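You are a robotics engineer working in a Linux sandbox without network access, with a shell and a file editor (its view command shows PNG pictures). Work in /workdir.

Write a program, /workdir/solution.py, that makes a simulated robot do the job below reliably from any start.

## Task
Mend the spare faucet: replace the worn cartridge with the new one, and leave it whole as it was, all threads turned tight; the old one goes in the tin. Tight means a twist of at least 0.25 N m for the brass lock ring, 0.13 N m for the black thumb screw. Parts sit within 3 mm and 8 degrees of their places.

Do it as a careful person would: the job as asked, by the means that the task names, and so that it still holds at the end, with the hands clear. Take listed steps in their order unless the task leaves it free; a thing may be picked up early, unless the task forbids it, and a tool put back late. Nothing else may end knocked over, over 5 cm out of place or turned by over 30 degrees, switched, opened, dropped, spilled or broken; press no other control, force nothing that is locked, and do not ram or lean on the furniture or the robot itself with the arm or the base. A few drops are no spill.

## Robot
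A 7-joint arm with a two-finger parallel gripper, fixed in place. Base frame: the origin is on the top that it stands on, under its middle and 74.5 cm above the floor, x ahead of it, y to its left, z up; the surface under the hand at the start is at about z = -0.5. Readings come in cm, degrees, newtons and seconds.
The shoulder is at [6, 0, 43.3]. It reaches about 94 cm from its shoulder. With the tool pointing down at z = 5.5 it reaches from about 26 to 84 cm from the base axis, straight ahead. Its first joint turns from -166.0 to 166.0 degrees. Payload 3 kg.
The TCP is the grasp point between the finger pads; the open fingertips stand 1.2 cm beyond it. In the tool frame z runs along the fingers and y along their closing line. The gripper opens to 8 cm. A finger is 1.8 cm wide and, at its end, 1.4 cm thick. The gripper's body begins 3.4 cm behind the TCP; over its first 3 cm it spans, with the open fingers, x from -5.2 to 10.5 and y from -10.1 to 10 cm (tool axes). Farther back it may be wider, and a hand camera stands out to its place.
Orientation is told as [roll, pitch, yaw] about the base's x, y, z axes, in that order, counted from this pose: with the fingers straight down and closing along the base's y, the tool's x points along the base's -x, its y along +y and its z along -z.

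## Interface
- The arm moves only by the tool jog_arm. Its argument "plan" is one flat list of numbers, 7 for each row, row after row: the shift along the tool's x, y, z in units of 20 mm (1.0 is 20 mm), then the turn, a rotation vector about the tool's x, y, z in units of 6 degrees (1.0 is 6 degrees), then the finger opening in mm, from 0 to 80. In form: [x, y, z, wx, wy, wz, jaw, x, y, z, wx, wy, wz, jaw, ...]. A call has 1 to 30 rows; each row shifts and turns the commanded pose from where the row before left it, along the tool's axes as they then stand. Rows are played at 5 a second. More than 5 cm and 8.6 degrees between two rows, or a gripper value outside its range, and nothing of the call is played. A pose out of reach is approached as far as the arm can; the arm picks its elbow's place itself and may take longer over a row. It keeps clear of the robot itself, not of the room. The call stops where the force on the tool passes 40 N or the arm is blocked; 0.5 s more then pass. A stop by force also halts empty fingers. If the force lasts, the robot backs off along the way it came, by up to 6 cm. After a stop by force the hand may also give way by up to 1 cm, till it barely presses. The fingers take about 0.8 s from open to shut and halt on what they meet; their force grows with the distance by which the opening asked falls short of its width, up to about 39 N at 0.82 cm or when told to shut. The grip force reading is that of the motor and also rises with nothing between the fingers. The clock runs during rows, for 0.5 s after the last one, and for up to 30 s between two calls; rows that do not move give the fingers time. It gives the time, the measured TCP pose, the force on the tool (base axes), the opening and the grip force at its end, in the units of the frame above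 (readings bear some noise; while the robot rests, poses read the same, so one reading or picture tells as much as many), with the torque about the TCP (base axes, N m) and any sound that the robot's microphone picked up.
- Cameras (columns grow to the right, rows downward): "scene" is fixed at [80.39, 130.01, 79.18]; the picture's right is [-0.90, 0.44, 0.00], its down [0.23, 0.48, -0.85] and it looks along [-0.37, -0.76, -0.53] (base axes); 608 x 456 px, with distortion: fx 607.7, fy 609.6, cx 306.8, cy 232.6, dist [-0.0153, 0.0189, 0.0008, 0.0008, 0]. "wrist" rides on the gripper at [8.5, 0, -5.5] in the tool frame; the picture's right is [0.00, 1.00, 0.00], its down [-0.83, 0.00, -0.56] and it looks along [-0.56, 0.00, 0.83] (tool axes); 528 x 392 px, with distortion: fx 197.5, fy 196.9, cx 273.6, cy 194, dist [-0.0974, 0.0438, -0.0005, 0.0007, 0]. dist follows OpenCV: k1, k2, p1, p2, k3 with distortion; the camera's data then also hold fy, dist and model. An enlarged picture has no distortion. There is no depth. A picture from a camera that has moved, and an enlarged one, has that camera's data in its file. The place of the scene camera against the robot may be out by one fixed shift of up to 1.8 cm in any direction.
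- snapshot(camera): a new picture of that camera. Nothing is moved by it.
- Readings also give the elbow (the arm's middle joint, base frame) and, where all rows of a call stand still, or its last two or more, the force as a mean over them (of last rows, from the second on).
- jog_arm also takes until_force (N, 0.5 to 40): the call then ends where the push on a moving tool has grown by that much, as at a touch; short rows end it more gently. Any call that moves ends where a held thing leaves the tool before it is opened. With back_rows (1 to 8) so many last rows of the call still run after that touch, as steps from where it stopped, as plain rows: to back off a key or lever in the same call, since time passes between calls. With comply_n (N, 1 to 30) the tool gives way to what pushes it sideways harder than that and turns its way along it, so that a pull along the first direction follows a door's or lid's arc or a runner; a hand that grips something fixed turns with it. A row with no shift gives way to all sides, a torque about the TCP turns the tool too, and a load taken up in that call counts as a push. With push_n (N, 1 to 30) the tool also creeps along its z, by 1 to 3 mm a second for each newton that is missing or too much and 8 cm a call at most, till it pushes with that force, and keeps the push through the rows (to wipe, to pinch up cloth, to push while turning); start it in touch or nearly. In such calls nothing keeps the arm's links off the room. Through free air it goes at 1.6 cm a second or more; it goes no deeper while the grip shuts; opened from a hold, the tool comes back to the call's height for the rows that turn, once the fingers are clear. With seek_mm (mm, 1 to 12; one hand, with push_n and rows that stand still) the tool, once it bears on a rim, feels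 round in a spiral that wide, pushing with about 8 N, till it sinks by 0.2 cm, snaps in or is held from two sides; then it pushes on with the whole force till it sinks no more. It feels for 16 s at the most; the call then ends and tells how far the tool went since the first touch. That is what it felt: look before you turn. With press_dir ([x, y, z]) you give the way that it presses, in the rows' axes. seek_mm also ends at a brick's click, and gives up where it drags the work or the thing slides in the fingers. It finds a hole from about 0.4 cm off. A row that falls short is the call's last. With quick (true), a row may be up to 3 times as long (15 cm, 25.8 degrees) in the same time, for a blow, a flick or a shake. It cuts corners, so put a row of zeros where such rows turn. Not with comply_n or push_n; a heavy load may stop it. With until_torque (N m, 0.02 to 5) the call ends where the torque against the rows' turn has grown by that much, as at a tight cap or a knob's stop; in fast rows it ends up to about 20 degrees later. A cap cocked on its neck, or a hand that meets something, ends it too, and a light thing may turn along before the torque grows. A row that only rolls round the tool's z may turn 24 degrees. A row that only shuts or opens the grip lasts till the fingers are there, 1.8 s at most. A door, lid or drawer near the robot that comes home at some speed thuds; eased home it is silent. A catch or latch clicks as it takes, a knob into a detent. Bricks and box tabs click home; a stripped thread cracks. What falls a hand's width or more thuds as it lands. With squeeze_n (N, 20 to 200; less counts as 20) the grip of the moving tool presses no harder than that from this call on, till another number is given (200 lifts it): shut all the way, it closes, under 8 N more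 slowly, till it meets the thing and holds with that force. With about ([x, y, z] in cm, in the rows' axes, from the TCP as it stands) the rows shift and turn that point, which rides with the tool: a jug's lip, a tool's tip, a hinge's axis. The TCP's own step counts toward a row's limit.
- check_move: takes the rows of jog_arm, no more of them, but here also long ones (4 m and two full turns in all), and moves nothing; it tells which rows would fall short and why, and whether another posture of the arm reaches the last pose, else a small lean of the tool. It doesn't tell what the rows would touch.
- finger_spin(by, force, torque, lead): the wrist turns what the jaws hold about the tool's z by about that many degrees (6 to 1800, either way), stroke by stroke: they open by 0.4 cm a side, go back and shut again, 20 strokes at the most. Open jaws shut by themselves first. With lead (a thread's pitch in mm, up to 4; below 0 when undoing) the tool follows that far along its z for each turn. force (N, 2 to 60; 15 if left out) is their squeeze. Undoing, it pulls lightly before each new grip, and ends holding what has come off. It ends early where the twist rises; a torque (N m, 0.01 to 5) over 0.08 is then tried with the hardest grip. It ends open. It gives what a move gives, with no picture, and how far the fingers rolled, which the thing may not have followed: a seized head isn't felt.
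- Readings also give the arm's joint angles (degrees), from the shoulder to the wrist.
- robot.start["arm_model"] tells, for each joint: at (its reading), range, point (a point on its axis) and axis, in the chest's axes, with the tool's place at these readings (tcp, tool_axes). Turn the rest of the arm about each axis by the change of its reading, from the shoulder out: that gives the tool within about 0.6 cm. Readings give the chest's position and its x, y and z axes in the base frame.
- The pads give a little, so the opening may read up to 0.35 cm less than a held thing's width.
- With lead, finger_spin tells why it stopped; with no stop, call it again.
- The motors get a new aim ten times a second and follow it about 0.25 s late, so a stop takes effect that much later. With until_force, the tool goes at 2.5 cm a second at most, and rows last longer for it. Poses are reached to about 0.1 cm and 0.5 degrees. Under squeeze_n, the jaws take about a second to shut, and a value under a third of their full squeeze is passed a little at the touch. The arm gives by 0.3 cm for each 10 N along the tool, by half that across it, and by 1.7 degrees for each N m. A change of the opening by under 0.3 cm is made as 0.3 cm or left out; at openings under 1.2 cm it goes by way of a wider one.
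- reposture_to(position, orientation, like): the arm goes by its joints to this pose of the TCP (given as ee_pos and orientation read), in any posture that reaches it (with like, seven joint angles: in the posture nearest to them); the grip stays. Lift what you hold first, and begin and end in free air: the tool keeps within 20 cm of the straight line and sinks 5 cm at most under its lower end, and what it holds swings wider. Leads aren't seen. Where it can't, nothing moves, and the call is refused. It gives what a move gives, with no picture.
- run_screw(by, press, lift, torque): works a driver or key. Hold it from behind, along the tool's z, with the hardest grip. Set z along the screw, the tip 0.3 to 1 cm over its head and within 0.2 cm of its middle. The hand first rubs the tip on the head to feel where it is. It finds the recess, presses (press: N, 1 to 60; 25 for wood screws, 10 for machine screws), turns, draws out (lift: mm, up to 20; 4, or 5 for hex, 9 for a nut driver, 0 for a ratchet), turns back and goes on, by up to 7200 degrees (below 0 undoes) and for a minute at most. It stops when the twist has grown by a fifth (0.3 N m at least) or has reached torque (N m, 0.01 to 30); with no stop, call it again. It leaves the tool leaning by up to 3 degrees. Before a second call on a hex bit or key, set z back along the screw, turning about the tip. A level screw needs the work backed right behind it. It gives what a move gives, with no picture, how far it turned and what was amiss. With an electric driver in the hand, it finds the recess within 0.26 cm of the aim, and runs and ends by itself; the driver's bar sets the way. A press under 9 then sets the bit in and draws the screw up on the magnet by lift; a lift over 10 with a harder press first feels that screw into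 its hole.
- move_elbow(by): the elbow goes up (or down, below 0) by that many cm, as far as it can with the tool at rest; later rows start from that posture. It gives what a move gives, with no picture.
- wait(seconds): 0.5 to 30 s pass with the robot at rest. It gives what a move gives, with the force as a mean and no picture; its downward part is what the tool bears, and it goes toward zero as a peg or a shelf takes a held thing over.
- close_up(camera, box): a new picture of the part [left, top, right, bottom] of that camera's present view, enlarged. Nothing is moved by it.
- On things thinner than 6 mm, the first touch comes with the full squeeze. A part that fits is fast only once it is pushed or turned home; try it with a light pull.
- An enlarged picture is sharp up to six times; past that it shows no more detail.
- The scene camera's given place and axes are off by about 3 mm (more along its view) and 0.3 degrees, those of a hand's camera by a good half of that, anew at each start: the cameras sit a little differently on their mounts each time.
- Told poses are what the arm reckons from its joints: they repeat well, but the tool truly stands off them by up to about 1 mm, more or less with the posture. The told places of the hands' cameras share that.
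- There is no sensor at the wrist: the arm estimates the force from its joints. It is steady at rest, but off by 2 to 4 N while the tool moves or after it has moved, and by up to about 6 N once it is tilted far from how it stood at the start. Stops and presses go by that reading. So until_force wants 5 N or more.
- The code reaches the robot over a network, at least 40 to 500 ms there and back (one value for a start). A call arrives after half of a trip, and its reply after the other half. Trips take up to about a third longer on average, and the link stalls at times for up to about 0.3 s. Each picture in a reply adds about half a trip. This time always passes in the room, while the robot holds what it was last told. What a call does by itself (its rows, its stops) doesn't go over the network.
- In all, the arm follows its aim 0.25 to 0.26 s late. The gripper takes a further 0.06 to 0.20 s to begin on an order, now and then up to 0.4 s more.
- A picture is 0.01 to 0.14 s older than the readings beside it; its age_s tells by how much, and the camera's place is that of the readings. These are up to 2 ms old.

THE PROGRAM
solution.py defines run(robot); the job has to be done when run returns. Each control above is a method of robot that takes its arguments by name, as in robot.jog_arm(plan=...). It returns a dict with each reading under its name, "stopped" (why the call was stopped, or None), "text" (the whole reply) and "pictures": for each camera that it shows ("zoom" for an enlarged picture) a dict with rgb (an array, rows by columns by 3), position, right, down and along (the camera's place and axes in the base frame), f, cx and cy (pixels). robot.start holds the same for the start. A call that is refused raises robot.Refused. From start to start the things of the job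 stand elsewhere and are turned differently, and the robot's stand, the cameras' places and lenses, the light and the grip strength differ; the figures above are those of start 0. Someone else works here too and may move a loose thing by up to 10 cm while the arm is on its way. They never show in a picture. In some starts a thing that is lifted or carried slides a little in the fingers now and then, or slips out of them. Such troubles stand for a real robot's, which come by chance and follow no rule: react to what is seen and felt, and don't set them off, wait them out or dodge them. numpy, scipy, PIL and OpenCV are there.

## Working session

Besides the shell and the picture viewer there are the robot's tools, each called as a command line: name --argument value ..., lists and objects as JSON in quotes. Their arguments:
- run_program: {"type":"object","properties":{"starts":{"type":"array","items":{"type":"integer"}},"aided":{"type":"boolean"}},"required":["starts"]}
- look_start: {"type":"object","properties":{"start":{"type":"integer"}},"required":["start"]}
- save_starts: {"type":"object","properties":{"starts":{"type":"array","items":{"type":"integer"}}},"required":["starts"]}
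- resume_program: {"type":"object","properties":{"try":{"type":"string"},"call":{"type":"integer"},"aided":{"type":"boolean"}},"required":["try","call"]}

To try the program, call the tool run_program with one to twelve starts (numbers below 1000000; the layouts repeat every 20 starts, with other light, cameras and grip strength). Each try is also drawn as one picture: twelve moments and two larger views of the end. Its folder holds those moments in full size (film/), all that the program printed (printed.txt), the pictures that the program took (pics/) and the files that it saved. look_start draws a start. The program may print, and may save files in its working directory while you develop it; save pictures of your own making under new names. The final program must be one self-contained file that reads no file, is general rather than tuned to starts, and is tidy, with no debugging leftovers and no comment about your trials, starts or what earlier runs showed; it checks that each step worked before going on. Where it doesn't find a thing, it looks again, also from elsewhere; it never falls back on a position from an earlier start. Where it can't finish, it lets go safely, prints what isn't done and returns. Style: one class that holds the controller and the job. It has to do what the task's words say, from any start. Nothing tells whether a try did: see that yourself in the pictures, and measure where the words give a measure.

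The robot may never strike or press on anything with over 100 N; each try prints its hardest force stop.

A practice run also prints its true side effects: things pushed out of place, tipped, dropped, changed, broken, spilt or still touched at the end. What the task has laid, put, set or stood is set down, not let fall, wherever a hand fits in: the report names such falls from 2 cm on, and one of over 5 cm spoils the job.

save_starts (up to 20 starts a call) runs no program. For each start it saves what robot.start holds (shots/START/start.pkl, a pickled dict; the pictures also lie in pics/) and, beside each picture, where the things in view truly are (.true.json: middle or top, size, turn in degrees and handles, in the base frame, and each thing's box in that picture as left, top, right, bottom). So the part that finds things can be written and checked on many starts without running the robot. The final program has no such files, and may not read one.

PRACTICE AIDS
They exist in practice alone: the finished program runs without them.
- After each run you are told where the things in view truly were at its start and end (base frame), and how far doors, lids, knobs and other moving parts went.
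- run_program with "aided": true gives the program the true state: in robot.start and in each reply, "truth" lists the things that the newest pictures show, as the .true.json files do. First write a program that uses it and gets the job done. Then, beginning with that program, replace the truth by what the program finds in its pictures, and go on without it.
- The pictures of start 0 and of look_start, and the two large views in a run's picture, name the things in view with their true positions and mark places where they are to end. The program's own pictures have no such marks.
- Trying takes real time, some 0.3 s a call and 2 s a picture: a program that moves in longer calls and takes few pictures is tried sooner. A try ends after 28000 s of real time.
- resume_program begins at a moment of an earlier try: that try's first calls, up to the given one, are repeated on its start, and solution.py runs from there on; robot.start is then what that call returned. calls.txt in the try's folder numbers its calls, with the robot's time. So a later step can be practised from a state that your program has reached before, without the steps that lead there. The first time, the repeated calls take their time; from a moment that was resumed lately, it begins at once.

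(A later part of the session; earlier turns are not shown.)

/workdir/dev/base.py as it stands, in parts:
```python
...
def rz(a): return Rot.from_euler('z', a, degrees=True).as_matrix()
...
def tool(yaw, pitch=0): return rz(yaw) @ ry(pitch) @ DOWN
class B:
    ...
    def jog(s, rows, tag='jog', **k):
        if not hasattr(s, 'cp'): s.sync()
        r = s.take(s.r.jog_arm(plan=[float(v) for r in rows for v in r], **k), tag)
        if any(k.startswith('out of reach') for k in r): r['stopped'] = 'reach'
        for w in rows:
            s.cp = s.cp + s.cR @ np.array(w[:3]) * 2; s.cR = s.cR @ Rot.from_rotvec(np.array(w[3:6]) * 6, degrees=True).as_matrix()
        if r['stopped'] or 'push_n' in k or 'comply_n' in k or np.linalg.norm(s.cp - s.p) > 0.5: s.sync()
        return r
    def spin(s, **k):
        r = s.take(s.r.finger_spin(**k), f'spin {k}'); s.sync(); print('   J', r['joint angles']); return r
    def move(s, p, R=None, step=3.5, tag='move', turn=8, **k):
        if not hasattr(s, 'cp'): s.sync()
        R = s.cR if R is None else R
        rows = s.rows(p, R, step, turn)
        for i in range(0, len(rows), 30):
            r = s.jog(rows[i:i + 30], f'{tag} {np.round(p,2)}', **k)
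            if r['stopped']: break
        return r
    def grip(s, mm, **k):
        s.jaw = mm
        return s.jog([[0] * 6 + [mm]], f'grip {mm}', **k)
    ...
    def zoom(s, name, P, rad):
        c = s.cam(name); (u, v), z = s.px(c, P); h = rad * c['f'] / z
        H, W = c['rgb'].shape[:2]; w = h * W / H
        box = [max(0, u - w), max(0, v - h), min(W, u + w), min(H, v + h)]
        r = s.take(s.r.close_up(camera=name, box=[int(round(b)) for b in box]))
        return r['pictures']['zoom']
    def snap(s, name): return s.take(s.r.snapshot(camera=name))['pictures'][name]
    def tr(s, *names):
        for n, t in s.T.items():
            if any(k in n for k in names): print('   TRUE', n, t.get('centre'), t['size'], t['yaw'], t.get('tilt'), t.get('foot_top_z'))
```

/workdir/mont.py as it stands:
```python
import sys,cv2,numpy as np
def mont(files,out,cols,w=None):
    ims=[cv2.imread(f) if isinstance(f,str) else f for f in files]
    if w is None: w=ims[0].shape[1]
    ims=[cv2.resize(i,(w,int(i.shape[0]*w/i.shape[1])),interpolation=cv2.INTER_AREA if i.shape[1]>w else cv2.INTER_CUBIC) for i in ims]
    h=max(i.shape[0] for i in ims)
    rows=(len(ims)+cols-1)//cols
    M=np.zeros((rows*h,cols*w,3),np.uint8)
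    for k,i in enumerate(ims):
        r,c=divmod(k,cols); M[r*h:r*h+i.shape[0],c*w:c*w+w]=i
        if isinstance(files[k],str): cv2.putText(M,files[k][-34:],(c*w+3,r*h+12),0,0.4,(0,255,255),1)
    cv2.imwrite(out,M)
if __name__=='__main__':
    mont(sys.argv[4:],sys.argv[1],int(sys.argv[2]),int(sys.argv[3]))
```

resume_program --try "010_start1" --call 123 --aided true

```text
start 1: the program ran to its end; ended at 442 s after 38 calls; force stops 0; side effects: none; picture: runs/011_start1/film.png
truly, at the start (base frame, cm): new cartridge middle [21.2, 30.7, 3.5], turned -32.0 degrees; tap lever middle [21.1, 47.2, 13.1], turned -101.0 degrees; chrome dome middle [24.3, 46.5, 10.2], turned -101.0 degrees; black thumb screw middle [24.3, 46.5, 13.7], turned 116.0 degrees; scrap top [19.2, 69.1, 0.3], turned -101.0 degrees; spare faucet middle [21.2, 47.1, 4.9], turned -101.0 degrees; tap parts board middle [19.0, 47.6, -0.5], turned -101.0 degrees; tin middle [19.2, 69.1, 1.1], turned -101.0 degrees
truly, at the end (base frame, cm): new cartridge middle [21.2, 30.7, 3.5], turned -32.0 degrees; tap lever middle [7.6, 32.5, 1.3], turned -102.0 degrees; brass lock ring middle [7.8, 40.5, 0.8], turned 165.0 degrees; chrome dome middle [29.4, 61.9, 1.3], turned -101.0 degrees; black thumb screw middle [10.8, 31.8, 1.8], turned 117.0 degrees; worn cartridge middle [19.4, 69.2, 3.8], turned -101.0 degrees; scrap top [19.2, 69.1, 0.3], turned -101.0 degrees; spare faucet middle [21.2, 47.1, 4.9], turned -101.0 degrees; tap parts board middle [19.0, 47.6, -0.5], turned -101.0 degrees; tin middle [19.2, 69.1, 1.1], turned -101.0 degrees; tap leaflet middle [46.1, 34.2, 13.0], turned -100.0 degrees
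] F [0.6, -0.1, -0.6] M [0.03, 0.09, 0.05] w 0.93 43.5 
   TRUE worn cartridge [24.4, 46.6, 13.2] [3.3, 3.3, 7.1] -101.0 0 [9.6, 16.8]
   TRUE spare faucet [21.2, 47.1, 4.9] [11.6, 16.8, 10.0] -101.0 0 [-0.1, 9.9]
406 move [24.31 46.48 16.78] | p [24.33, 46.48, 16.75] o [0.0, 0.1, 79.0] F [-0.5, 0.5, -1.4] M [-0.02, -0.06, -0.12] w 0.93 44.0 
   TRUE worn cartridge [24.4, 46.5, 13.7] [3.3, 3.3, 7.1] -101.0 0 [10.1, 17.2]
   TRUE spare faucet [21.2, 47.1, 4.9] [11.6, 16.8, 10.0] -101.0 0 [-0.1, 9.9]
408 move [24.3 46.5 19. ] | p [24.36, 46.48, 18.98] o [0.0, 0.1, 79.0] F [0.2, 0.4, -1.2] M [-0.06, 0.09, -0.04] w 0.93 43.9 
   TRUE worn cartridge [24.4, 46.6, 15.9] [3.3, 3.3, 7.1] -101.0 0 [12.3, 19.4]
   TRUE spare faucet [21.2, 47.1, 4.9] [11.6, 16.8, 10.0] -101.0 0 [-0.1, 9.9]
413 move [24.3 46.5 28. ] | p [24.35, 46.43, 28.06] o [0.0, 0.1, 79.0] F [0.2, 0.2, -1.3] M [-0.11, 0.03, -0.12] w 0.93 44.2 
417 move [24.3 46.5 28. ] | p [24.4, 46.48, 28.06] o [0.0, -75.1, 118.7] F [-1.7, 0.8, -1.1] M [0.09, 0.24, -0.14] w 0.93 43.6 
   TRUE worn cartridge [23.0, 49.1, 27.3] [3.3, 3.3, 7.1] -62.0 75 [24.8, 29.8]
419 move [24.3 46.5 28. ] | p [24.44, 46.46, 27.95] o [179.0, -79.8, -60.4] F [-1.4, 0.7, -0.6] M [0.16, 0.31, -0.08] w 0.93 44.2 
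   TRUE worn cartridge [23.0, 49.1, 28.6] [3.3, 3.3, 7.1] 120.0 100 [26.3, 30.8]
424 move [24.3 46.5 28. ] | p [24.37, 46.45, 28.02] o [0.2, -0.2, 78.9] F [-0.1, 0.2, -0.1] M [-0.07, 0.06, -0.13] w 0.93 44.0 
427 move [19.2 69.1 20. ] | p [19.37, 69.13, 19.98] o [0.1, -0.2, 79.0] F [0.7, 0.5, -1.4] M [-0.05, -0.03, 0.15] w 0.93 43.9 
429 move [19.2 69.1  9. ] | p [19.34, 69.18, 9.14] o [0.2, -0.3, 79.0] F [0.1, -0.2, 0.2] M [0.08, 0.02, 0.05] w 0.93 43.7 
433 move [19.2 69.1  6. ] | p [19.4, 69.1, 6.91] o [0.2, -0.2, 79.0] F [-0.5, 0.3, 1.8] M [0.08, -0.1, 0.25] w 0.93 43.6 {'stopped': 'stopped in row 13: the force on the tool changed by as much as was asked; the commanded po'}
434 grip 40 | p [19.4, 69.09, 6.9] o [0.2, -0.2, 79.0] F [-0.5, 0.4, 1.3] M [0.08, -0.1, 0.26] w 4.03 0.0 
436 move [19.2 69.1 20. ] | p [19.19, 69.08, 19.97] o [0.2, -0.2, 79.0] F [1.0, 0.4, 0.2] M [0.09, 0.06, 0.07] w 4.03 0.1 
   TRUE worn cartridge [19.4, 69.2, 3.8] [3.3, 3.3, 7.1] -101.0 0 [0.3, 7.4]
439 move [25.06 50.4  12.69] | p [25.02, 50.43, 12.8] o [0.3, 34.0, 78.9] F [1.0, 1.8, -1.1] M [-0.25, 0.15, -0.02] w 8.0 0.0 
442 move [25.92 54.84 18.5 ] | p [25.8, 54.85, 18.61] o [0.1, 0.2, 78.8] F [0.8, 0.2, -0.7] M [0.11, 0.09, -0.09] w 8.0 0.2
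```

```bash
cd /workdir; cat runs/011_start1/printed.txt | grep -v "spare faucet \[21.2, 47.1, 4.9\].*-101.0 0" | cut -c1-200 | head -34;  python3 mont.py m1.png 3 600 $(ls runs/011_start1/pics/*zoom.png | tail -n 9)
```

```text
382 move [24.31 46.48 12.88] | p [24.31, 46.48, 12.78] o [0.1, 0.1, 79.0] F [-1.6, 0.0, -1.5] M [0.03, 0.22, 0.11] w 0.93 43.9 
   TRUE worn cartridge [24.3, 46.5, 9.7] [3.3, 3.3, 7.1] -101.0 1 [6.1, 13.3]
383 move [24.31 46.48 12.98] | p [24.31, 46.47, 12.78] o [0.1, 0.0, 79.0] F [1.0, 1.4, -5.5] M [0.07, 0.22, 0.18] w 0.93 43.8 
   TRUE worn cartridge [24.3, 46.5, 9.7] [3.3, 3.3, 7.1] -101.0 1 [6.1, 13.3]
385 move [24.31 46.48 13.08] | p [24.32, 46.48, 12.81] o [0.1, 0.2, 79.0] F [-1.3, 0.5, -7.5] M [-0.04, 0.32, 0.16] w 0.93 43.9 
   TRUE worn cartridge [24.3, 46.5, 9.7] [3.3, 3.3, 7.1] -101.0 1 [6.2, 13.3]
386 move [24.31 46.48 13.18] | p [24.34, 46.47, 12.89] o [0.0, 0.1, 79.0] F [-0.2, 1.2, -8.3] M [-0.1, 0.2, 0.04] w 0.93 44.2 
   TRUE worn cartridge [24.4, 46.5, 9.8] [3.3, 3.3, 7.1] -101.0 0 [6.3, 13.4]
387 move [24.31 46.48 13.28] | p [24.34, 46.44, 13.07] o [0.0, 0.1, 79.0] F [0.4, 1.4, -12.0] M [-0.13, 0.19, -0.04] w 0.93 43.8 
   TRUE worn cartridge [24.4, 46.5, 10.0] [3.3, 3.3, 7.1] -101.0 0 [6.4, 13.5]
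388 move [24.31 46.48 13.38] | p [24.34, 46.44, 13.11] o [0.0, 0.1, 79.0] F [0.7, 1.5, -11.7] M [-0.08, 0.15, -0.07] w 0.93 44.0 
   TRUE worn cartridge [24.4, 46.5, 10.0] [3.3, 3.3, 7.1] -101.0 0 [6.5, 13.6]
389 move [24.31 46.48 13.48] | p [24.32, 46.44, 13.28] o [0.0, 0.1, 79.0] F [1.0, 0.4, -11.6] M [0.0, 0.05, -0.05] w 0.93 44.0 
   TRUE worn cartridge [24.3, 46.5, 10.2] [3.3, 3.3, 7.1] -101.0 0 [6.6, 13.7]
391 move [24.31 46.48 13.58] | p [24.34, 46.45, 13.3] o [0.1, 0.2, 79.0] F [-1.0, -0.3, -12.2] M [0.09, 0.15, -0.06] w 0.93 43.8 
   TRUE worn cartridge [24.4, 46.5, 10.2] [3.3, 3.3, 7.1] -101.0 1 [6.6, 13.8]
392 move [24.31 46.48 13.78] | p [24.33, 46.45, 13.55] o [0.0, 0.1, 79.0] F [0.5, 0.0, -12.0] M [0.15, -0.02, 0.05] w 0.93 43.8 
   TRUE worn cartridge [24.4, 46.5, 10.5] [3.3, 3.3, 7.1] -101.0 0 [6.9, 14.0]
393 move [24.31 46.48 13.98] | p [24.34, 46.43, 13.7] o [0.0, 0.1, 79.0] F [0.1, 0.5, -12.2] M [0.16, 0.06, -0.22] w 0.93 43.6 
   TRUE worn cartridge [24.4, 46.5, 10.6] [3.3, 3.3, 7.1] -101.0 0 [7.1, 14.2]
395 move [24.31 46.48 14.28] | p [24.33, 46.45, 13.98] o [0.0, 0.0, 79.0] F [-0.7, 1.5, -12.5] M [-0.06, 0.07, -0.16] w 0.93 43.8 
   TRUE worn cartridge [24.4, 46.5, 10.9] [3.3, 3.3, 7.1] -101.0 0 [7.4, 14.5]
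397 move [24.31 46.48 14.78] | p [24.33, 46.44, 14.49] o [0.0, 0.1, 79.0] F [-0.7, 0.8, -11.9] M [-0.08, -0.06, -0.16] w 0.93 43.7 
   TRUE worn cartridge [24.4, 46.5, 11.4] [3.3, 3.3, 7.1] -101.0 0 [7.8, 15.0]
399 move [24.31 46.48 15.28] | p [24.34, 46.46, 15.04] o [0.0, 0.1, 79.0] F [-1.6, 0.7, -12.0] M [0.02, -0.24, -0.03] w 0.93 44.2 
   TRUE worn cartridge [24.4, 46.5, 12.0] [3.3, 3.3, 7.1] -101.0 0 [8.4, 15.5]
401 move [24.31 46.48 15.78] | p [24.38, 46.47, 15.63] o [0.1, 0.1, 79.0] F [-1.9, 0.4, -8.5] M [-0.01, 0.1, -0.18] w 0.93 43.8 
   TRUE worn cartridge [24.4, 46.5, 12.6] [3.3, 3.3, 7.1] -101.0 0 [9.0, 16.1]
404 move [24.31 46.48 16.28] | p [24.35, 46.5, 16.29] o [0.0, 0.1, 79.0] F [0.6, -0.1, -0.6] M [0.03, 0.09, 0.05] w 0.93 43.5 
   TRUE worn cartridge [24.4, 46.6, 13.2] [3.3, 3.3, 7.1] -101.0 0 [9.6, 16.8]
406 move [24.31 46.48 16.78] | p [24.33, 46.48, 16.75] o [0.0, 0.1, 79.0] F [-0.5, 0.5, -1.4] M [-0.02, -0.06, -0.12] w 0.93 44.0 
   TRUE worn cartridge [24.4, 46.5, 13.7] [3.3, 3.3, 7.1] -101.0 0 [10.1, 17.2]
408 move [24.3 46.5 19. ] | p [24.36, 46.48, 18.98] o [0.0, 0.1, 79.0] F [0.2, 0.4, -1.2] M [-0.06, 0.09, -0.04] w 0.93 43.9 
   TRUE worn cartridge [24.4, 46.6, 15.9] [3.3, 3.3, 7.1] -101.0 0 [12.3, 19.4]
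```

View /workdir/m1.png

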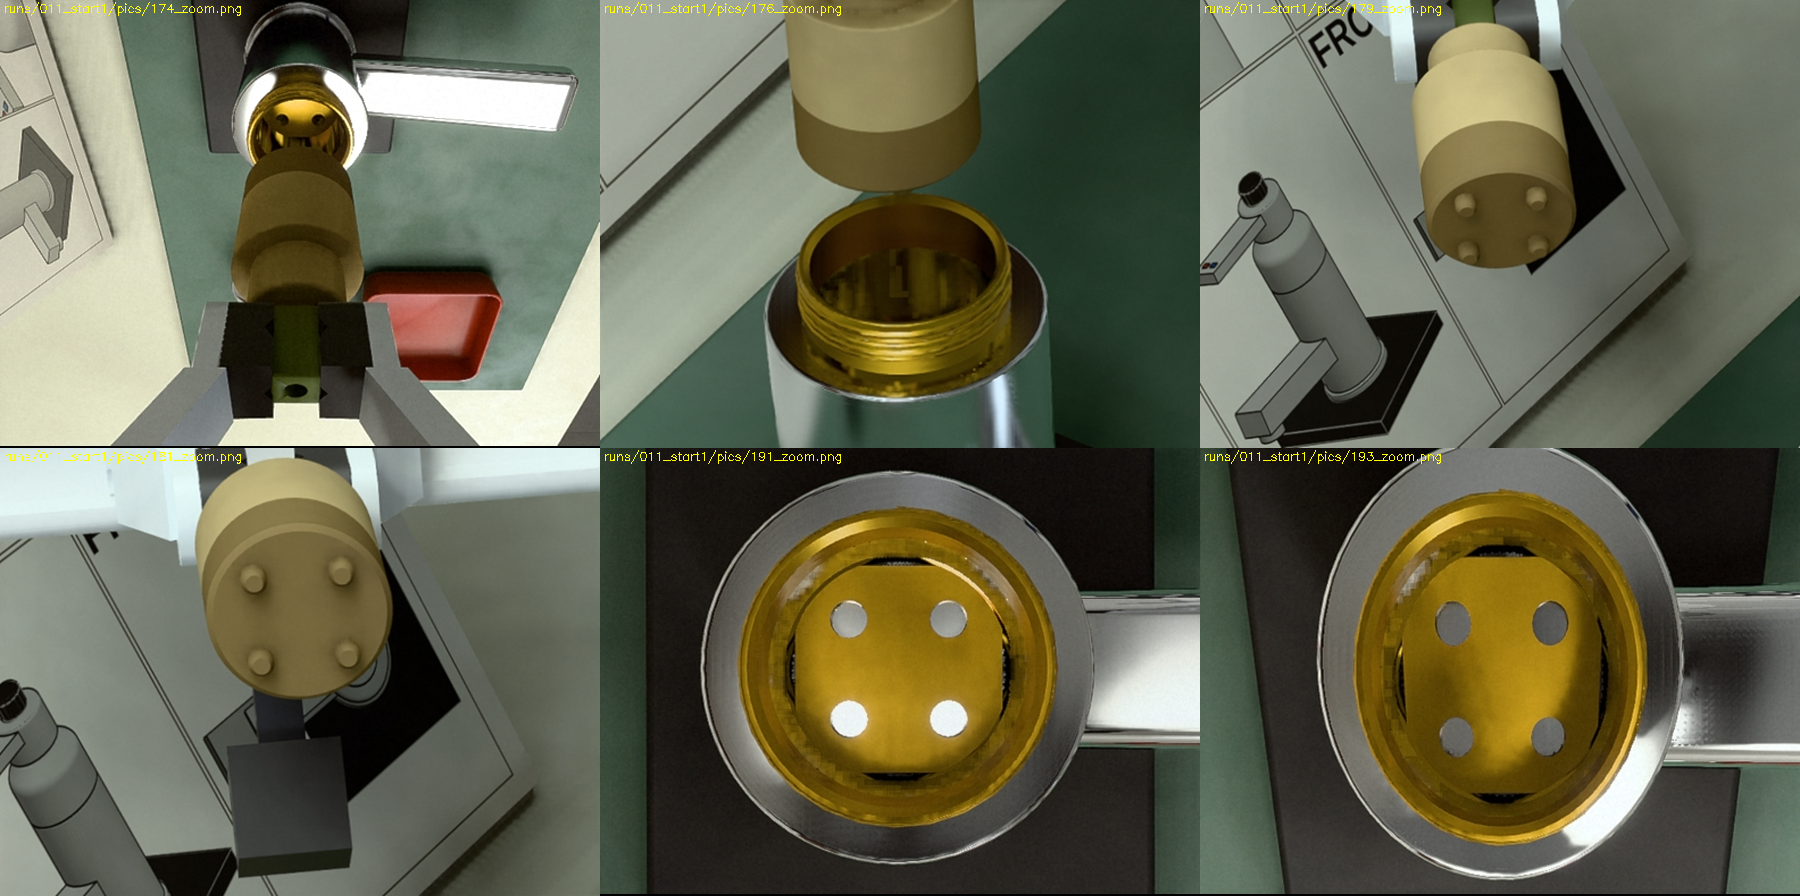

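```bash
cd /workdir; tail -1 runs/011_start1/calls.txt; cat > dev/e2.py <<'E'
def run(robot):
    b = B(robot); b.jaw = 30
    A = np.array([24.3, 46.5, 0]); yaw = 79; Z = np.array([0, 0, 1.])
    U = rz(yaw)[:, 0]; V = rz(yaw)[:, 1]
    def mv(*a, **k):
        r = b.move(*a, **k)
        if r['stopped']: raise SystemExit
    C = np.array([21.2, 30.7, 0])
    mv(C + 20 * Z, tool(58)); mv(C + 10 * Z); mv(C + 6.6 * Z, step=0.4, until_force=8)
    b.grip(0, squeeze_n=200); mv(C + 20 * Z, step=2); mv(A + 19 * Z, tool(yaw), step=2); b.snap('wrist'); b.tr('new')
    mv(A + 17 * Z)
    b.move(A + 12 * Z, step=0.15, until_force=6); b.tr('new')
    b.move(A + 12 * Z, step=0.15, until_force=25); b.tr('new')
    b.jog([[0] * 7] * 6, push_n=25); b.tr('new', 'faucet')
    b.grip(60); mv(A + 18 * Z); b.zoom('wrist', A + 11 * Z, 4); b.tr('new')
    P = np.array([7.81, 40.46, 0])
    mv(P + 18 * Z); mv(P + 5 * Z); mv(P + 1.45 * Z, step=0.4, until_force=8); b.grip(0); mv(P + 17 * Z, step=2); mv(A + 17 * Z, tool(yaw + 110), step=2)
    b.move(A + 10 * Z, step=0.2, until_force=6); b.snap('wrist'); b.tr('ring')
    for i in range(10):
        r = b.jog([[0, 0, 0, 0, 0, 1.25, 0]] * 20, push_n=5, until_torque=0.3); b.tr('ring', 'faucet'); print(r['joint angles'])
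        if r['stopped']: break
        b.grip(60); mv([*A[:2], b.p[2]], tool(yaw + 110)); b.grip(0)
E
cat dev/base.py dev/e2.py > solution.py
```

```text
161 442.0 s close_up
```

resume_program --try "011_start1" --call 160 --aided true

```text
start 1: the program ran to its end; ended at 543 s after 36 calls; force stops 0; side effects: bt nut is still touched; picture: runs/012_start1/film.png
truly, at the start (base frame, cm): new cartridge middle [21.2, 30.7, 3.5], turned -32.0 degrees; tap lever middle [21.1, 47.2, 13.1], turned -101.0 degrees; chrome dome middle [24.3, 46.5, 10.2], turned -101.0 degrees; black thumb screw middle [24.3, 46.5, 13.7], turned 116.0 degrees; scrap top [19.2, 69.1, 0.3], turned -101.0 degrees; spare faucet middle [21.2, 47.1, 4.9], turned -101.0 degrees; tap parts board middle [19.0, 47.6, -0.5], turned -101.0 degrees; tin middle [19.2, 69.1, 1.1], turned -101.0 degrees
truly, at the end (base frame, cm): new cartridge middle [24.3, 46.6, 9.7], turned -17.0 degrees; tap lever middle [7.6, 32.5, 1.3], turned -102.0 degrees; brass lock ring middle [24.3, 46.5, 10.1], turned 54.0 degrees; chrome dome middle [29.5, 61.9, 1.3], turned -101.0 degrees; black thumb screw middle [10.8, 31.9, 1.8], turned 117.0 degrees; worn cartridge middle [19.4, 69.2, 3.8], turned -101.0 degrees; scrap top [19.2, 69.1, 0.3], turned -101.0 degrees; spare faucet middle [21.3, 47.4, 4.9], turned -107.0 degrees; tap parts board middle [19.0, 47.6, -0.5], turned -101.0 degrees; tap leaflet middle [46.1, 34.2, 13.0], turned -100.0 degrees; tin middle [19.2, 69.1, 1.1], turned -101.0 degrees
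s was asked; the commanded po'}
   TRUE brass lock ring [24.3, 46.5, 10.3] [4.5, 4.5, 1.7] -85.0 0 [9.4, 11.2]
501 jog | p [24.26, 46.46, 11.08] o [0.2, 0.4, 39.3] F [-1.9, -2.5, 2.2] M [0.05, 0.12, 0.15] w 4.47 43.7 
   TRUE brass lock ring [24.3, 46.5, 10.2] [4.5, 4.5, 1.7] 125.0 0 [9.4, 11.1]
   TRUE spare faucet [21.3, 47.1, 4.9] [11.6, 16.8, 10.0] -101.0 0 [-0.1, 9.9]
[50.0, 31.4, 14.7, 133.4, -24.5, 17.8, 46.8]
502 grip 60 | p [24.32, 46.5, 10.97] o [0.2, 0.4, 39.3] F [0.8, 0.5, 1.1] M [-0.06, 0.09, 0.21] w 5.97 0.1 
507 move [24.3  46.5  10.97] | p [24.3, 46.54, 10.84] o [0.2, 0.2, -171.0] F [0.5, 1.1, 1.3] M [-0.16, 0.08, -0.04] w 5.97 0.1 
509 grip 0 | p [24.31, 46.53, 10.84] o [0.2, 0.2, -171.1] F [0.6, 0.8, 0.5] M [-0.13, 0.1, 0.04] w 4.47 43.8 
514 jog | p [24.28, 46.5, 10.76] o [-0.1, 0.0, 39.0] F [-1.1, -2.1, 3.1] M [0.13, 0.07, 0.16] w 4.47 43.4 
   TRUE brass lock ring [24.3, 46.5, 10.2] [4.5, 4.5, 1.7] -24.0 0 [9.3, 11.1]
   TRUE spare faucet [21.3, 47.1, 4.9] [11.6, 16.8, 10.0] -101.0 0 [-0.1, 9.9]
[52.1, 31.6, 12.9, 133.4, -23.8, 17.0, 47.0]
516 grip 60 | p [24.26, 46.52, 10.65] o [-0.1, 0.0, 38.9] F [0.3, -1.4, 0.9] M [0.11, 0.19, 0.11] w 5.97 0.2 
520 move [24.3  46.5  10.65] | p [24.36, 46.49, 10.43] o [0.1, 0.2, -170.7] F [0.3, 0.3, -0.7] M [-0.1, 0.06, 0.01] w 5.97 0.0 
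522 grip 0 | p [24.31, 46.53, 10.42] o [0.2, 0.2, -171.0] F [1.0, -0.2, -0.8] M [0.0, 0.08, 0.01] w 4.45 43.7 
529 jog | p [24.3, 46.51, 10.35] o [0.1, 0.1, 39.1] F [-0.8, -1.4, 4.2] M [0.1, 0.02, -0.05] w 4.45 44.3 
   TRUE brass lock ring [24.3, 46.5, 10.1] [4.5, 4.5, 1.7] -175.0 0 [9.3, 11.0]
   TRUE spare faucet [21.3, 47.1, 4.9] [11.6, 16.8, 10.0] -101.0 0 [-0.1, 9.9]
[52.9, 32.2, 12.1, 133.2, -22.9, 16.4, 46.1]
530 grip 60 | p [24.28, 46.51, 10.23] o [0.1, 0.1, 39.1] F [-0.6, 0.4, 1.3] M [0.04, 0.03, 0.08] w 5.95 0.0 
535 move [24.3  46.5  10.23] | p [24.29, 46.52, 9.99] o [0.4, 0.3, -171.2] F [0.8, -0.7, 0.6] M [-0.03, 0.14, -0.04] w 5.95 0.0 
537 grip 0 | p [24.31, 46.52, 10.03] o [0.4, 0.3, -171.4] F [0.9, 0.6, 1.4] M [-0.06, -0.13, 0.11] w 4.55 44.0 
542 jog | p [24.24, 46.48, 10.02] o [0.0, 0.0, 57.3] F [0.2, -0.6, 0.0] M [0.19, 0.02, -0.02] w 4.55 43.7 {'stopped': 'stopped in row 19: the torque grew by the amount asked; the commanded pose is now the meas'}
   TRUE brass lock ring [24.3, 46.5, 10.1] [4.5, 4.5, 1.7] 54.0 0 [9.2, 10.9]
   TRUE spare faucet [21.3, 47.4, 4.9] [11.6, 16.8, 10.0] -107.0 0 [-0.1, 9.9]
[50.0, 33.2, 14.3, 132.7, -28.0, 16.8, 31.7]
```

```bash
cd /workdir; cat runs/012_start1/printed.txt | grep -v "spare faucet \[21.2, 47.1, 4.9\].*-101.0 0" | grep -v " grip " | cut -c1-250 | head -44
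```

```text
444 move [21.2 30.7 20. ] | p [21.25, 30.63, 19.88] o [-0.3, -0.4, 58.2] F [-0.3, -0.7, -0.8] M [0.01, 0.09, -0.19] w 2.95 0.1 
446 move [21.2 30.7 10. ] | p [21.28, 30.76, 9.84] o [0.1, 0.0, 57.8] F [0.4, 0.4, 1.3] M [0.1, -0.09, 0.15] w 2.95 0.0 
448 move [21.2 30.7  6.6] | p [21.34, 30.75, 6.5] o [0.1, -0.1, 57.8] F [0.0, 0.9, 1.2] M [-0.05, 0.01, 0.04] w 2.95 0.0 
452 move [21.2 30.7 20. ] | p [21.22, 30.74, 19.88] o [0.0, -0.1, 57.9] F [-0.3, -0.7, -1.3] M [-0.01, 0.0, -0.12] w 0.93 43.9 
455 move [24.3 46.5 19. ] | p [24.3, 46.52, 18.87] o [-0.4, -0.3, 78.8] F [0.6, -0.3, -0.8] M [0.06, -0.1, 0.14] w 0.93 43.9 
   TRUE new cartridge [24.3, 46.4, 15.8] [3.3, 3.3, 7.1] -11.0 0 [12.2, 19.3]
457 move [24.3 46.5 17. ] | p [24.36, 46.5, 16.88] o [-0.4, -0.3, 78.7] F [-0.4, 0.0, 0.6] M [0.02, -0.05, 0.17] w 0.93 43.6 
460 move [24.3 46.5 12. ] | p [24.32, 46.57, 15.69] o [-0.3, -0.3, 78.7] F [-0.2, 0.4, 0.6] M [0.06, 0.13, 0.16] w 0.93 44.5 {'stopped': 'stopped in row 10: the force on the tool changed by as much as was asked; the commanded po'}
   TRUE new cartridge [24.4, 46.5, 12.6] [3.3, 3.3, 7.1] -11.0 0 [9.1, 16.2]
466 move [24.3 46.5 12. ] | p [24.32, 46.64, 12.78] o [-0.3, -0.3, 78.7] F [-3.0, -4.6, 22.7] M [-0.29, 0.05, 0.17] w 0.93 44.3 
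   TRUE new cartridge [24.4, 46.6, 9.7] [3.3, 3.3, 7.1] -11.0 0 [6.1, 13.2]
468 jog | p [24.32, 46.64, 12.77] o [-0.3, -0.5, 78.8] F [-3.1, -4.8, 22.7] M [-0.04, -0.02, 0.13] w 0.93 43.9 
   TRUE new cartridge [24.4, 46.6, 9.7] [3.3, 3.3, 7.1] -11.0 0 [6.1, 13.2]
472 move [24.3 46.5 18. ] | p [24.35, 46.39, 17.11] o [-0.3, -0.4, 78.7] F [-1.2, -0.9, -1.0] M [-0.01, 0.0, -0.05] w 6.03 0.0 
   TRUE new cartridge [24.3, 46.6, 9.7] [3.3, 3.3, 7.1] -11.0 0 [6.1, 13.2]
475 move [ 7.81 40.46 18.  ] | p [7.8, 40.43, 18.17] o [-0.4, -0.4, 79.0] F [0.7, 1.4, 0.5] M [-0.03, 0.18, -0.02] w 6.03 0.0 
477 move [ 7.81 40.46  5.  ] | p [7.81, 40.38, 5.09] o [-0.3, -0.1, 79.0] F [-0.2, 1.1, 0.5] M [-0.16, -0.13, -0.02] w 6.03 0.1 
479 move [ 7.81 40.46  1.45] | p [7.83, 40.33, 1.61] o [-0.3, -0.1, 79.0] F [-0.6, 0.6, 2.3] M [-0.15, 0.03, 0.16] w 6.03 0.1 
484 move [ 7.81 40.46 17.  ] | p [7.83, 40.38, 17.19] o [-0.3, -0.1, 79.0] F [-0.3, 0.8, -0.4] M [0.01, -0.04, -0.08] w 4.5 44.3 
488 move [24.3 46.5 17. ] | p [24.3, 46.56, 17.03] o [0.2, -0.3, -171.0] F [-0.4, -1.1, -1.4] M [0.21, -0.08, -0.01] w 4.5 44.2 
495 move [24.3 46.5 10. ] | p [24.36, 46.52, 11.12] o [0.2, -0.2, -171.0] F [0.5, -0.8, 1.4] M [-0.09, -0.03, 0.2] w 4.47 43.7 {'stopped': 'stopped in row 30: the force on the tool changed by as much as was asked; the commanded po'}
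   TRUE brass lock ring [24.3, 46.5, 10.3] [4.5, 4.5, 1.7] -85.0 0 [9.4, 11.2]
501 jog | p [24.26, 46.46, 11.08] o [0.2, 0.4, 39.3] F [-1.9, -2.5, 2.2] M [0.05, 0.12, 0.15] w 4.47 43.7 
   TRUE brass lock ring [24.3, 46.5, 10.2] [4.5, 4.5, 1.7] 125.0 0 [9.4, 11.1]
   TRUE spare faucet [21.3, 47.1, 4.9] [11.6, 16.8, 10.0] -101.0 0 [-0.1, 9.9]
[50.0, 31.4, 14.7, 133.4, -24.5, 17.8, 46.8]
507 move [24.3  46.5  10.97] | p [24.3, 46.54, 10.84] o [0.2, 0.2, -171.0] F [0.5, 1.1, 1.3] M [-0.16, 0.08, -0.04] w 5.97 0.1 
514 jog | p [24.28, 46.5, 10.76] o [-0.1, 0.0, 39.0] F [-1.1, -2.1, 3.1] M [0.13, 0.07, 0.16] w 4.47 43.4 
   TRUE brass lock ring [24.3, 46.5, 10.2] [4.5, 4.5, 1.7] -24.0 0 [9.3, 11.1]
   TRUE spare faucet [21.3, 47.1, 4.9] [11.6, 16.8, 10.0] -101.0 0 [-0.1, 9.9]
[52.1, 31.6, 12.9, 133.4, -23.8, 17.0, 47.0]
520 move [24.3  46.5  10.65] | p [24.36, 46.49, 10.43] o [0.1, 0.2, -170.7] F [0.3, 0.3, -0.7] M [-0.1, 0.06, 0.01] w 5.97 0.0 
529 jog | p [24.3, 46.51, 10.35] o [0.1, 0.1, 39.1] F [-0.8, -1.4, 4.2] M [0.1, 0.02, -0.05] w 4.45 44.3 
   TRUE brass lock ring [24.3, 46.5, 10.1] [4.5, 4.5, 1.7] -175.0 0 [9.3, 11.0]
   TRUE spare faucet [21.3, 47.1, 4.9] [11.6, 16.8, 10.0] -101.0 0 [-0.1, 9.9]
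[52.9, 32.2, 12.1, 133.2, -22.9, 16.4, 46.1]
535 move [24.3  46.5  10.23] | p [24.29, 46.52, 9.99] o [0.4, 0.3, -171.2] F [0.8, -0.7, 0.6] M [-0.03, 0.14, -0.04] w 5.95 0.0 
542 jog | p [24.24, 46.48, 10.02] o [0.0, 0.0, 57.3] F [0.2, -0.6, 0.0] M [0.19, 0.02, -0.02] w 4.55 43.7 {'stopped': 'stopped in row 19: the torque grew by the amount asked; the commanded pose is now the meas'}
   TRUE brass lock ring [24.3, 46.5, 10.1] [4.5, 4.5, 1.7] 54.0 0 [9.2, 10.9]
   TRUE spare faucet [21.3, 47.4, 4.9] [11.6, 16.8, 10.0] -107.0 0 [-0.1, 9.9]
[50.0, 33.2, 14.3, 132.7, -28.0, 16.8, 31.7]
```

```bash
cd /workdir; awk '$2>488 && $2<503' runs/012_start1/calls.txt; cat > dev/e2.py <<'E'
def run(robot):
    b = B(robot); b.jaw = 0
    for i in range(5):
        r = b.spin(by=360, lead=1.5, force=20, torque=0.35); b.snap('wrist'); b.tr('ring', 'faucet'); print(r['text'][-300:])
        if r['stopped']: break
E
cat dev/base.py dev/e2.py > solution.py
```

```text
182 495.0 s jog_arm
183 495.4 s snapshot
184 500.6 s jog_arm
185 501.9 s jog_arm
```

resume_program --try "012_start1" --call 182 --aided true

```text
start 1: the program ran to its end; ended at 608 s after 8 calls; force stops 0; side effects: none; picture: runs/013_start1/film.png
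truly, at the start (base frame, cm): new cartridge middle [21.2, 30.7, 3.5], turned -32.0 degrees; tap lever middle [21.1, 47.2, 13.1], turned -101.0 degrees; chrome dome middle [24.3, 46.5, 10.2], turned -101.0 degrees; black thumb screw middle [24.3, 46.5, 13.7], turned 116.0 degrees; scrap top [19.2, 69.1, 0.3], turned -101.0 degrees; spare faucet middle [21.2, 47.1, 4.9], turned -101.0 degrees; tap parts board middle [19.0, 47.6, -0.5], turned -101.0 degrees; tin middle [19.2, 69.1, 1.1], turned -101.0 degrees
truly, at the end (base frame, cm): new cartridge middle [24.4, 46.5, 9.7], turned -12.0 degrees; tap lever middle [7.6, 32.5, 1.3], turned -102.0 degrees; brass lock ring middle [24.3, 46.5, 9.8], turned -171.0 degrees; chrome dome middle [29.5, 61.9, 1.3], turned -101.0 degrees; black thumb screw middle [10.8, 31.8, 1.8], turned 117.0 degrees; worn cartridge middle [19.4, 69.2, 3.8], turned -101.0 degrees; scrap top [19.2, 69.1, 0.3], turned -101.0 degrees; spare faucet middle [21.3, 47.1, 4.9], turned -101.0 degrees; tap parts board middle [19.0, 47.6, -0.5], turned -101.0 degrees; tap leaflet middle [46.1, 34.2, 13.0], turned -100.0 degrees; tin middle [19.2, 69.1, 1.1], turned -101.0 degrees
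0 0 [-0.1, 9.9]
 force: [-0.62, -0.14, -0.14]
moment: [0.02, -0.1, 0.11]
width: 6.8
grip_force: 0.0
joint angles: [69.2, 30.1, -0.4, 134.4, 1.9, 15.5, 58.0]
elbow: [14.21, 21.5, 66.49]
chest position: [0.0, -0.0, 43.31]
chest axes: [[1.0, 0.0, 0.0], [0.0, 1.0, 0.0], [0.0, 0.0, 1.0]]
fingers rolled: 360.0
strokes: 3
547 spin {'by': 360, 'lead': 1.5, 'force': 20, 'torque': 0.35} | p [24.29, 46.52, 10.81] o [0.4, 0.1, 9.1] F [-0.1, -0.7, -0.2] M [-0.04, 0.08, 0.1] w 6.8 0.0 {'fingers rolled': 360.0, 'strokes': 3}
   J [69.0, 30.4, -0.3, 134.5, 1.9, 14.8, 57.8]
   TRUE brass lock ring [24.3, 46.5, 10.0] [4.5, 4.5, 1.7] -85.0 0 [9.2, 10.9]
   TRUE spare faucet [21.3, 47.1, 4.9] [11.6, 16.8, 10.0] -101.0 0 [-0.1, 9.9]
 force: [-0.14, -0.78, -0.25]
moment: [-0.04, 0.08, 0.1]
width: 6.8
grip_force: 0.0
joint angles: [69.0, 30.4, -0.3, 134.5, 1.9, 14.8, 57.8]
elbow: [14.3, 21.51, 66.39]
chest position: [0.0, -0.0, 43.31]
chest axes: [[1.0, 0.0, 0.0], [0.0, 1.0, 0.0], [0.0, 0.0, 1.0]]
fingers rolled: 360.0
strokes: 3
579 spin {'by': 360, 'lead': 1.5, 'force': 20, 'torque': 0.35} | p [24.37, 46.51, 10.62] o [0.7, 0.5, 9.0] F [1.4, -0.1, 0.4] M [0.06, 0.23, 0.03] w 6.8 0.0 {'fingers rolled': 360.0, 'strokes': 3}
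   J [67.5, 30.7, 0.9, 134.4, 1.4, 14.7, 57.9]
   TRUE brass lock ring [24.3, 46.5, 9.9] [4.5, 4.5, 1.7] -86.0 0 [9.0, 10.7]
   TRUE spare faucet [21.3, 47.1, 4.9] [11.6, 16.8, 10.0] -101.0 0 [-0.1, 9.9]
mean force: [1.37, -0.03, 0.47]
moment: [0.06, 0.23, 0.03]
width: 6.8
grip_force: 0.0
joint angles: [67.5, 30.7, 0.9, 134.4, 1.4, 14.7, 57.9]
elbow: [14.8, 21.5, 66.32]
chest position: [0.0, -0.0, 43.31]
chest axes: [[1.0, 0.0, 0.0], [0.0, 1.0, 0.0], [0.0, 0.0, 1.0]]
fingers rolled: 360.0
strokes: 3
607 spin {'by': 360, 'lead': 1.5, 'force': 20, 'torque': 0.35} | p [24.34, 46.43, 10.73] o [0.0, -0.8, 121.0] F [0.1, 0.0, 0.0] M [-0.11, 0.13, 0.01] w 6.8 0.1 {'stopped': 'the twist at the wrist rose to the torque asked for', 'fingers rolled': 88.0, 'strokes': 3}
   J [42.8, 33.3, 20.2, 132.8, -34.5, 18.2, -28.0]
   TRUE brass lock ring [24.3, 46.5, 9.8] [4.5, 4.5, 1.7] -171.0 0 [9.0, 10.7]
   TRUE spare faucet [21.3, 47.1, 4.9] [11.6, 16.8, 10.0] -101.0 0 [-0.1, 9.9]
 6.8
grip_force: 0.1
joint angles: [42.8, 33.3, 20.2, 132.8, -34.5, 18.2, -28.0]
elbow: [21.49, 18.32, 65.5]
chest position: [0.0, -0.0, 43.31]
chest axes: [[1.0, 0.0, 0.0], [0.0, 1.0, 0.0], [0.0, 0.0, 1.0]]
fingers rolled: 88.0
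strokes: 3
stopped: the twist at the wrist rose to the torque asked for
```

```bash
cd /workdir; tail -2 runs/013_start1/calls.txt; cat > dev/e2.py <<'E'
def run(robot):
    b = B(robot); b.jaw = 0
    b.grip(0, squeeze_n=200)
    def step(a):
        r = b.jog([[0, 0, 0, 0, 0, a / 6, 0]], tag=None)
        print(r['orientation'][2], r['moment'][2], r['contact_force'], 'ring', b.T['brass lock ring']['yaw'], 'faucet', b.T['spare faucet']['yaw'], r.get('heard'))
    b.snap('wrist')
    for i in range(22): step(0.7)
    print('back')
    for i in range(22): step(-0.7)
    print('fwd')
    for i in range(16): step(1.5)
E
cat dev/base.py dev/e2.py > solution.py
```

```text
189 606.8 s finger_spin
190 607.2 s snapshot
```

resume_program --try "013_start1" --call 189 --aided true

```text
start 1: the program ran to its end; ended at 678 s after 62 calls; force stops 0; side effects: bt nut is still touched; picture: runs/014_start1/film.png
truly, at the start (base frame, cm): new cartridge middle [21.2, 30.7, 3.5], turned -32.0 degrees; tap lever middle [21.1, 47.2, 13.1], turned -101.0 degrees; chrome dome middle [24.3, 46.5, 10.2], turned -101.0 degrees; black thumb screw middle [24.3, 46.5, 13.7], turned 116.0 degrees; scrap top [19.2, 69.1, 0.3], turned -101.0 degrees; spare faucet middle [21.2, 47.1, 4.9], turned -101.0 degrees; tap parts board middle [19.0, 47.6, -0.5], turned -101.0 degrees; tin middle [19.2, 69.1, 1.1], turned -101.0 degrees
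truly, at the end (base frame, cm): new cartridge middle [24.3, 46.5, 9.7], turned -12.0 degrees; tap lever middle [7.6, 32.5, 1.3], turned -102.0 degrees; brass lock ring middle [24.3, 46.5, 9.8], turned -179.0 degrees; chrome dome middle [29.5, 61.9, 1.3], turned -101.0 degrees; black thumb screw middle [10.8, 31.8, 1.8], turned 117.0 degrees; worn cartridge middle [19.4, 69.2, 3.8], turned -101.0 degrees; scrap top [19.2, 69.1, 0.3], turned -101.0 degrees; spare faucet middle [21.3, 47.1, 4.9], turned -101.0 degrees; tap parts board middle [19.0, 47.6, -0.5], turned -101.0 degrees; tap leaflet middle [46.1, 34.2, 13.0], turned -100.0 degrees; tin middle [19.2, 69.1, 1.1], turned -101.0 degrees
0.0] ring -173.0 faucet -101.0 None
108.3 0.7 [0.1, 0.3, 1.1] ring -174.0 faucet -101.0 None
107.7 0.6 [-0.2, 0.5, -0.2] ring -174.0 faucet -101.0 None
107.2 0.54 [-0.6, 0.1, -0.4] ring -174.0 faucet -101.0 None
back
106.9 0.05 [-1.4, 3.7, -0.5] ring -174.0 faucet -102.0 None
106.9 -0.01 [-1.3, 0.8, 1.9] ring -174.0 faucet -102.0 None
107.1 -0.31 [-1.1, 0.9, 1.4] ring -174.0 faucet -102.0 None
107.9 -0.54 [-1.4, 4.0, -0.6] ring -174.0 faucet -101.0 None
108.6 -0.17 [-1.0, 0.0, 1.7] ring -173.0 faucet -101.0 None
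108.9 -0.49 [-0.7, 1.3, -1.0] ring -173.0 faucet -101.0 None
110.2 -0.52 [-0.2, 0.7, -0.4] ring -171.0 faucet -101.0 None
110.8 -0.48 [-0.8, 0.6, -0.6] ring -171.0 faucet -101.0 None
111.4 -0.33 [-1.1, 0.8, 0.1] ring -170.0 faucet -101.0 None
112.2 -0.51 [-0.9, 1.2, -0.5] ring -170.0 faucet -101.0 None
112.9 -0.35 [-0.3, 0.5, 0.1] ring -169.0 faucet -101.0 None
113.7 -0.16 [-0.4, -0.5, 0.5] ring -168.0 faucet -101.0 None
114.6 -0.18 [0.3, 1.0, -1.1] ring -167.0 faucet -101.0 None
115.4 -0.32 [-0.1, 0.6, -0.7] ring -166.0 faucet -101.0 None
116.0 -0.32 [-0.7, -0.3, -0.6] ring -166.0 faucet -101.0 None
117.0 -0.25 [-0.4, 1.6, -0.6] ring -165.0 faucet -101.0 None
117.5 -0.06 [-0.5, 0.0, -0.8] ring -164.0 faucet -101.0 None
118.4 -0.17 [-0.7, 1.2, -0.1] ring -163.0 faucet -101.0 None
118.9 -0.08 [-0.7, 1.0, -0.2] ring -163.0 faucet -101.0 None
119.8 -0.15 [-0.2, 0.4, -0.1] ring -162.0 faucet -101.0 None
120.4 0.0 [-0.9, -0.7, 3.0] ring -161.0 faucet -101.0 None
121.0 -0.14 [-0.5, -0.2, 0.3] ring -161.0 faucet -101.0 None
fwd
119.8 0.14 [0.4, -0.5, 0.7] ring -162.0 faucet -101.0 None
118.6 0.15 [0.7, -0.5, 1.2] ring -163.0 faucet -101.0 None
117.0 0.17 [0.6, -1.5, 0.3] ring -165.0 faucet -101.0 None
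115.7 0.28 [0.2, -0.9, 0.2] ring -166.0 faucet -101.0 None
114.5 0.3 [-1.5, -1.5, 0.8] ring -167.0 faucet -101.0 None
112.8 0.33 [-1.4, 0.6, 0.8] ring -169.0 faucet -101.0 None
111.7 0.32 [-0.5, 0.2, 1.0] ring -170.0 faucet -101.0 None
110.4 0.58 [-1.0, -0.7, 2.5] ring -171.0 faucet -101.0 None
108.9 0.32 [-0.4, 0.2, -0.1] ring -173.0 faucet -101.0 None
107.6 0.73 [-0.5, -0.8, 0.9] ring -174.0 faucet -101.0 None
106.2 0.72 [0.3, -0.3, 0.5] ring -175.0 faucet -101.0 None
104.8 0.88 [-0.4, 2.6, -0.2] ring -176.0 faucet -101.0 None
103.5 0.92 [0.5, 0.1, 0.5] ring -177.0 faucet -101.0 None
101.9 1.0 [-0.7, 0.8, -0.4] ring -178.0 faucet -101.0 None
100.8 0.94 [-1.1, 0.6, 0.4] ring -179.0 faucet -101.0 None
99.0 0.89 [0.4, 2.9, 0.5] ring -179.0 faucet -101.0 None
```

```bash
cd /workdir; head -20 runs/014_start1/printed.txt
```

```text
609 grip 0 | p [24.33, 46.44, 10.74] o [0.0, -0.8, 121.0] F [-0.4, -1.2, 3.3] M [-0.43, 0.63, 0.18] w 4.47 44.3 
120.9 0.14 [-0.1, -0.5, 0.0] ring -171.0 faucet -101.0 None
120.5 0.13 [-0.1, 0.0, 0.0] ring -171.0 faucet -101.0 None
120.0 0.36 [0.5, 0.2, 0.0] ring -171.0 faucet -101.0 None
119.4 0.43 [0.9, 0.0, 1.2] ring -171.0 faucet -101.0 None
118.6 0.47 [0.5, -0.7, 2.6] ring -171.0 faucet -101.0 None
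117.8 0.36 [0.5, 0.1, 0.1] ring -171.0 faucet -101.0 None
116.9 0.38 [0.3, -0.4, 2.7] ring -172.0 faucet -101.0 None
116.1 0.01 [0.5, 0.9, 0.3] ring -172.0 faucet -101.0 None
115.4 0.27 [0.7, 0.1, 0.9] ring -172.0 faucet -101.0 None
114.9 0.3 [0.0, 0.0, 0.4] ring -172.0 faucet -101.0 None
114.0 0.18 [0.7, 0.2, 1.0] ring -172.0 faucet -101.0 None
113.2 0.15 [0.1, -0.3, 2.4] ring -172.0 faucet -101.0 None
112.5 -0.21 [0.6, 1.1, 0.6] ring -172.0 faucet -101.0 None
112.0 0.29 [0.3, -0.2, 1.9] ring -172.0 faucet -101.0 None
111.6 0.22 [0.2, 3.5, 0.6] ring -172.0 faucet -101.0 None
111.1 0.48 [0.8, 0.6, 1.7] ring -172.0 faucet -101.0 None
110.4 0.62 [1.0, 0.3, 0.5] ring -172.0 faucet -101.0 None
109.6 0.46 [0.6, 0.9, -0.1] ring -173.0 faucet -101.0 None
108.9 0.57 [0.3, 1.3, 0.0] ring -173.0 faucet -101.0 None
```

```bash
cd /workdir; cat > dev/e2.py <<'E'
def run(robot):
    b = B(robot); b.jaw = 72
    A = np.array([24.32, 46.5, 0]); yaw = 79; Z = np.array([0, 0, 1.])
    def mv(*a, **k):
        r = b.move(*a, tag=None, **k)
        if r['stopped']: raise SystemExit
    mv(A + 18 * Z)
    P = np.array([29.45, 61.88, 0])
    mv(P + 18 * Z, tool(yaw)); mv(P + 5 * Z); mv(P + 1.7 * Z, step=0.4, until_force=8); b.grip(0, squeeze_n=200); mv(P + 17 * Z, step=2); mv(A + 17 * Z, step=2)
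    b.move(A + 10 * Z, step=0.25, until_force=6); b.snap('wrist'); b.tr('dome')
    p0 = b.cp.copy()
    for i in range(1, 12):
        r = b.move(p0 - 0.1 * i * Z); b.tr('dome')
        if r['contact_force'][2] > 22: break
    b.move(b.p); b.grip(72); mv(A + 18 * Z); b.jaw = 55
    P = np.array([10.8, 31.82, 0])
    mv(P + 18 * Z, tool(168)); mv(P + 6 * Z); mv(P + 1.7 * Z, step=0.4, until_force=8); b.grip(0); mv(P + 18 * Z, step=2); mv(A + 17 * Z, tool(168.5), step=2)
    b.zoom('wrist', A + 15 * Z, 4); b.tr('lever', 'screw')
    b.move(A + 13 * Z, step=0.15, until_force=6); b.tr('lever', 'screw')
    b.zoom('wrist', A + 14 * Z, 4)
    b.grip(55); mv(A + 17 * Z); b.jaw = 35; mv(A + 17 * Z, tool(yaw + 100)); mv(A + 15.5 * Z, step=0.3, until_force=8); b.tr('lever', 'screw')
    for i in range(7):
        r = b.spin(by=360, lead=0.7, force=15, torque=0.2); b.snap('wrist'); b.tr('screw', 'lever')
        if r['stopped']: break
E
sed -i "s/r = s.jog(rows\[i:i + 30\], f'{tag} {np.round(p,2)}', \*\*k)/r = s.jog(rows[i:i + 30], tag and f'{tag} {np.round(p,2)}', **k)/" dev/base.py
cat dev/base.py dev/e2.py > solution.py
```

```text
(no output)
```

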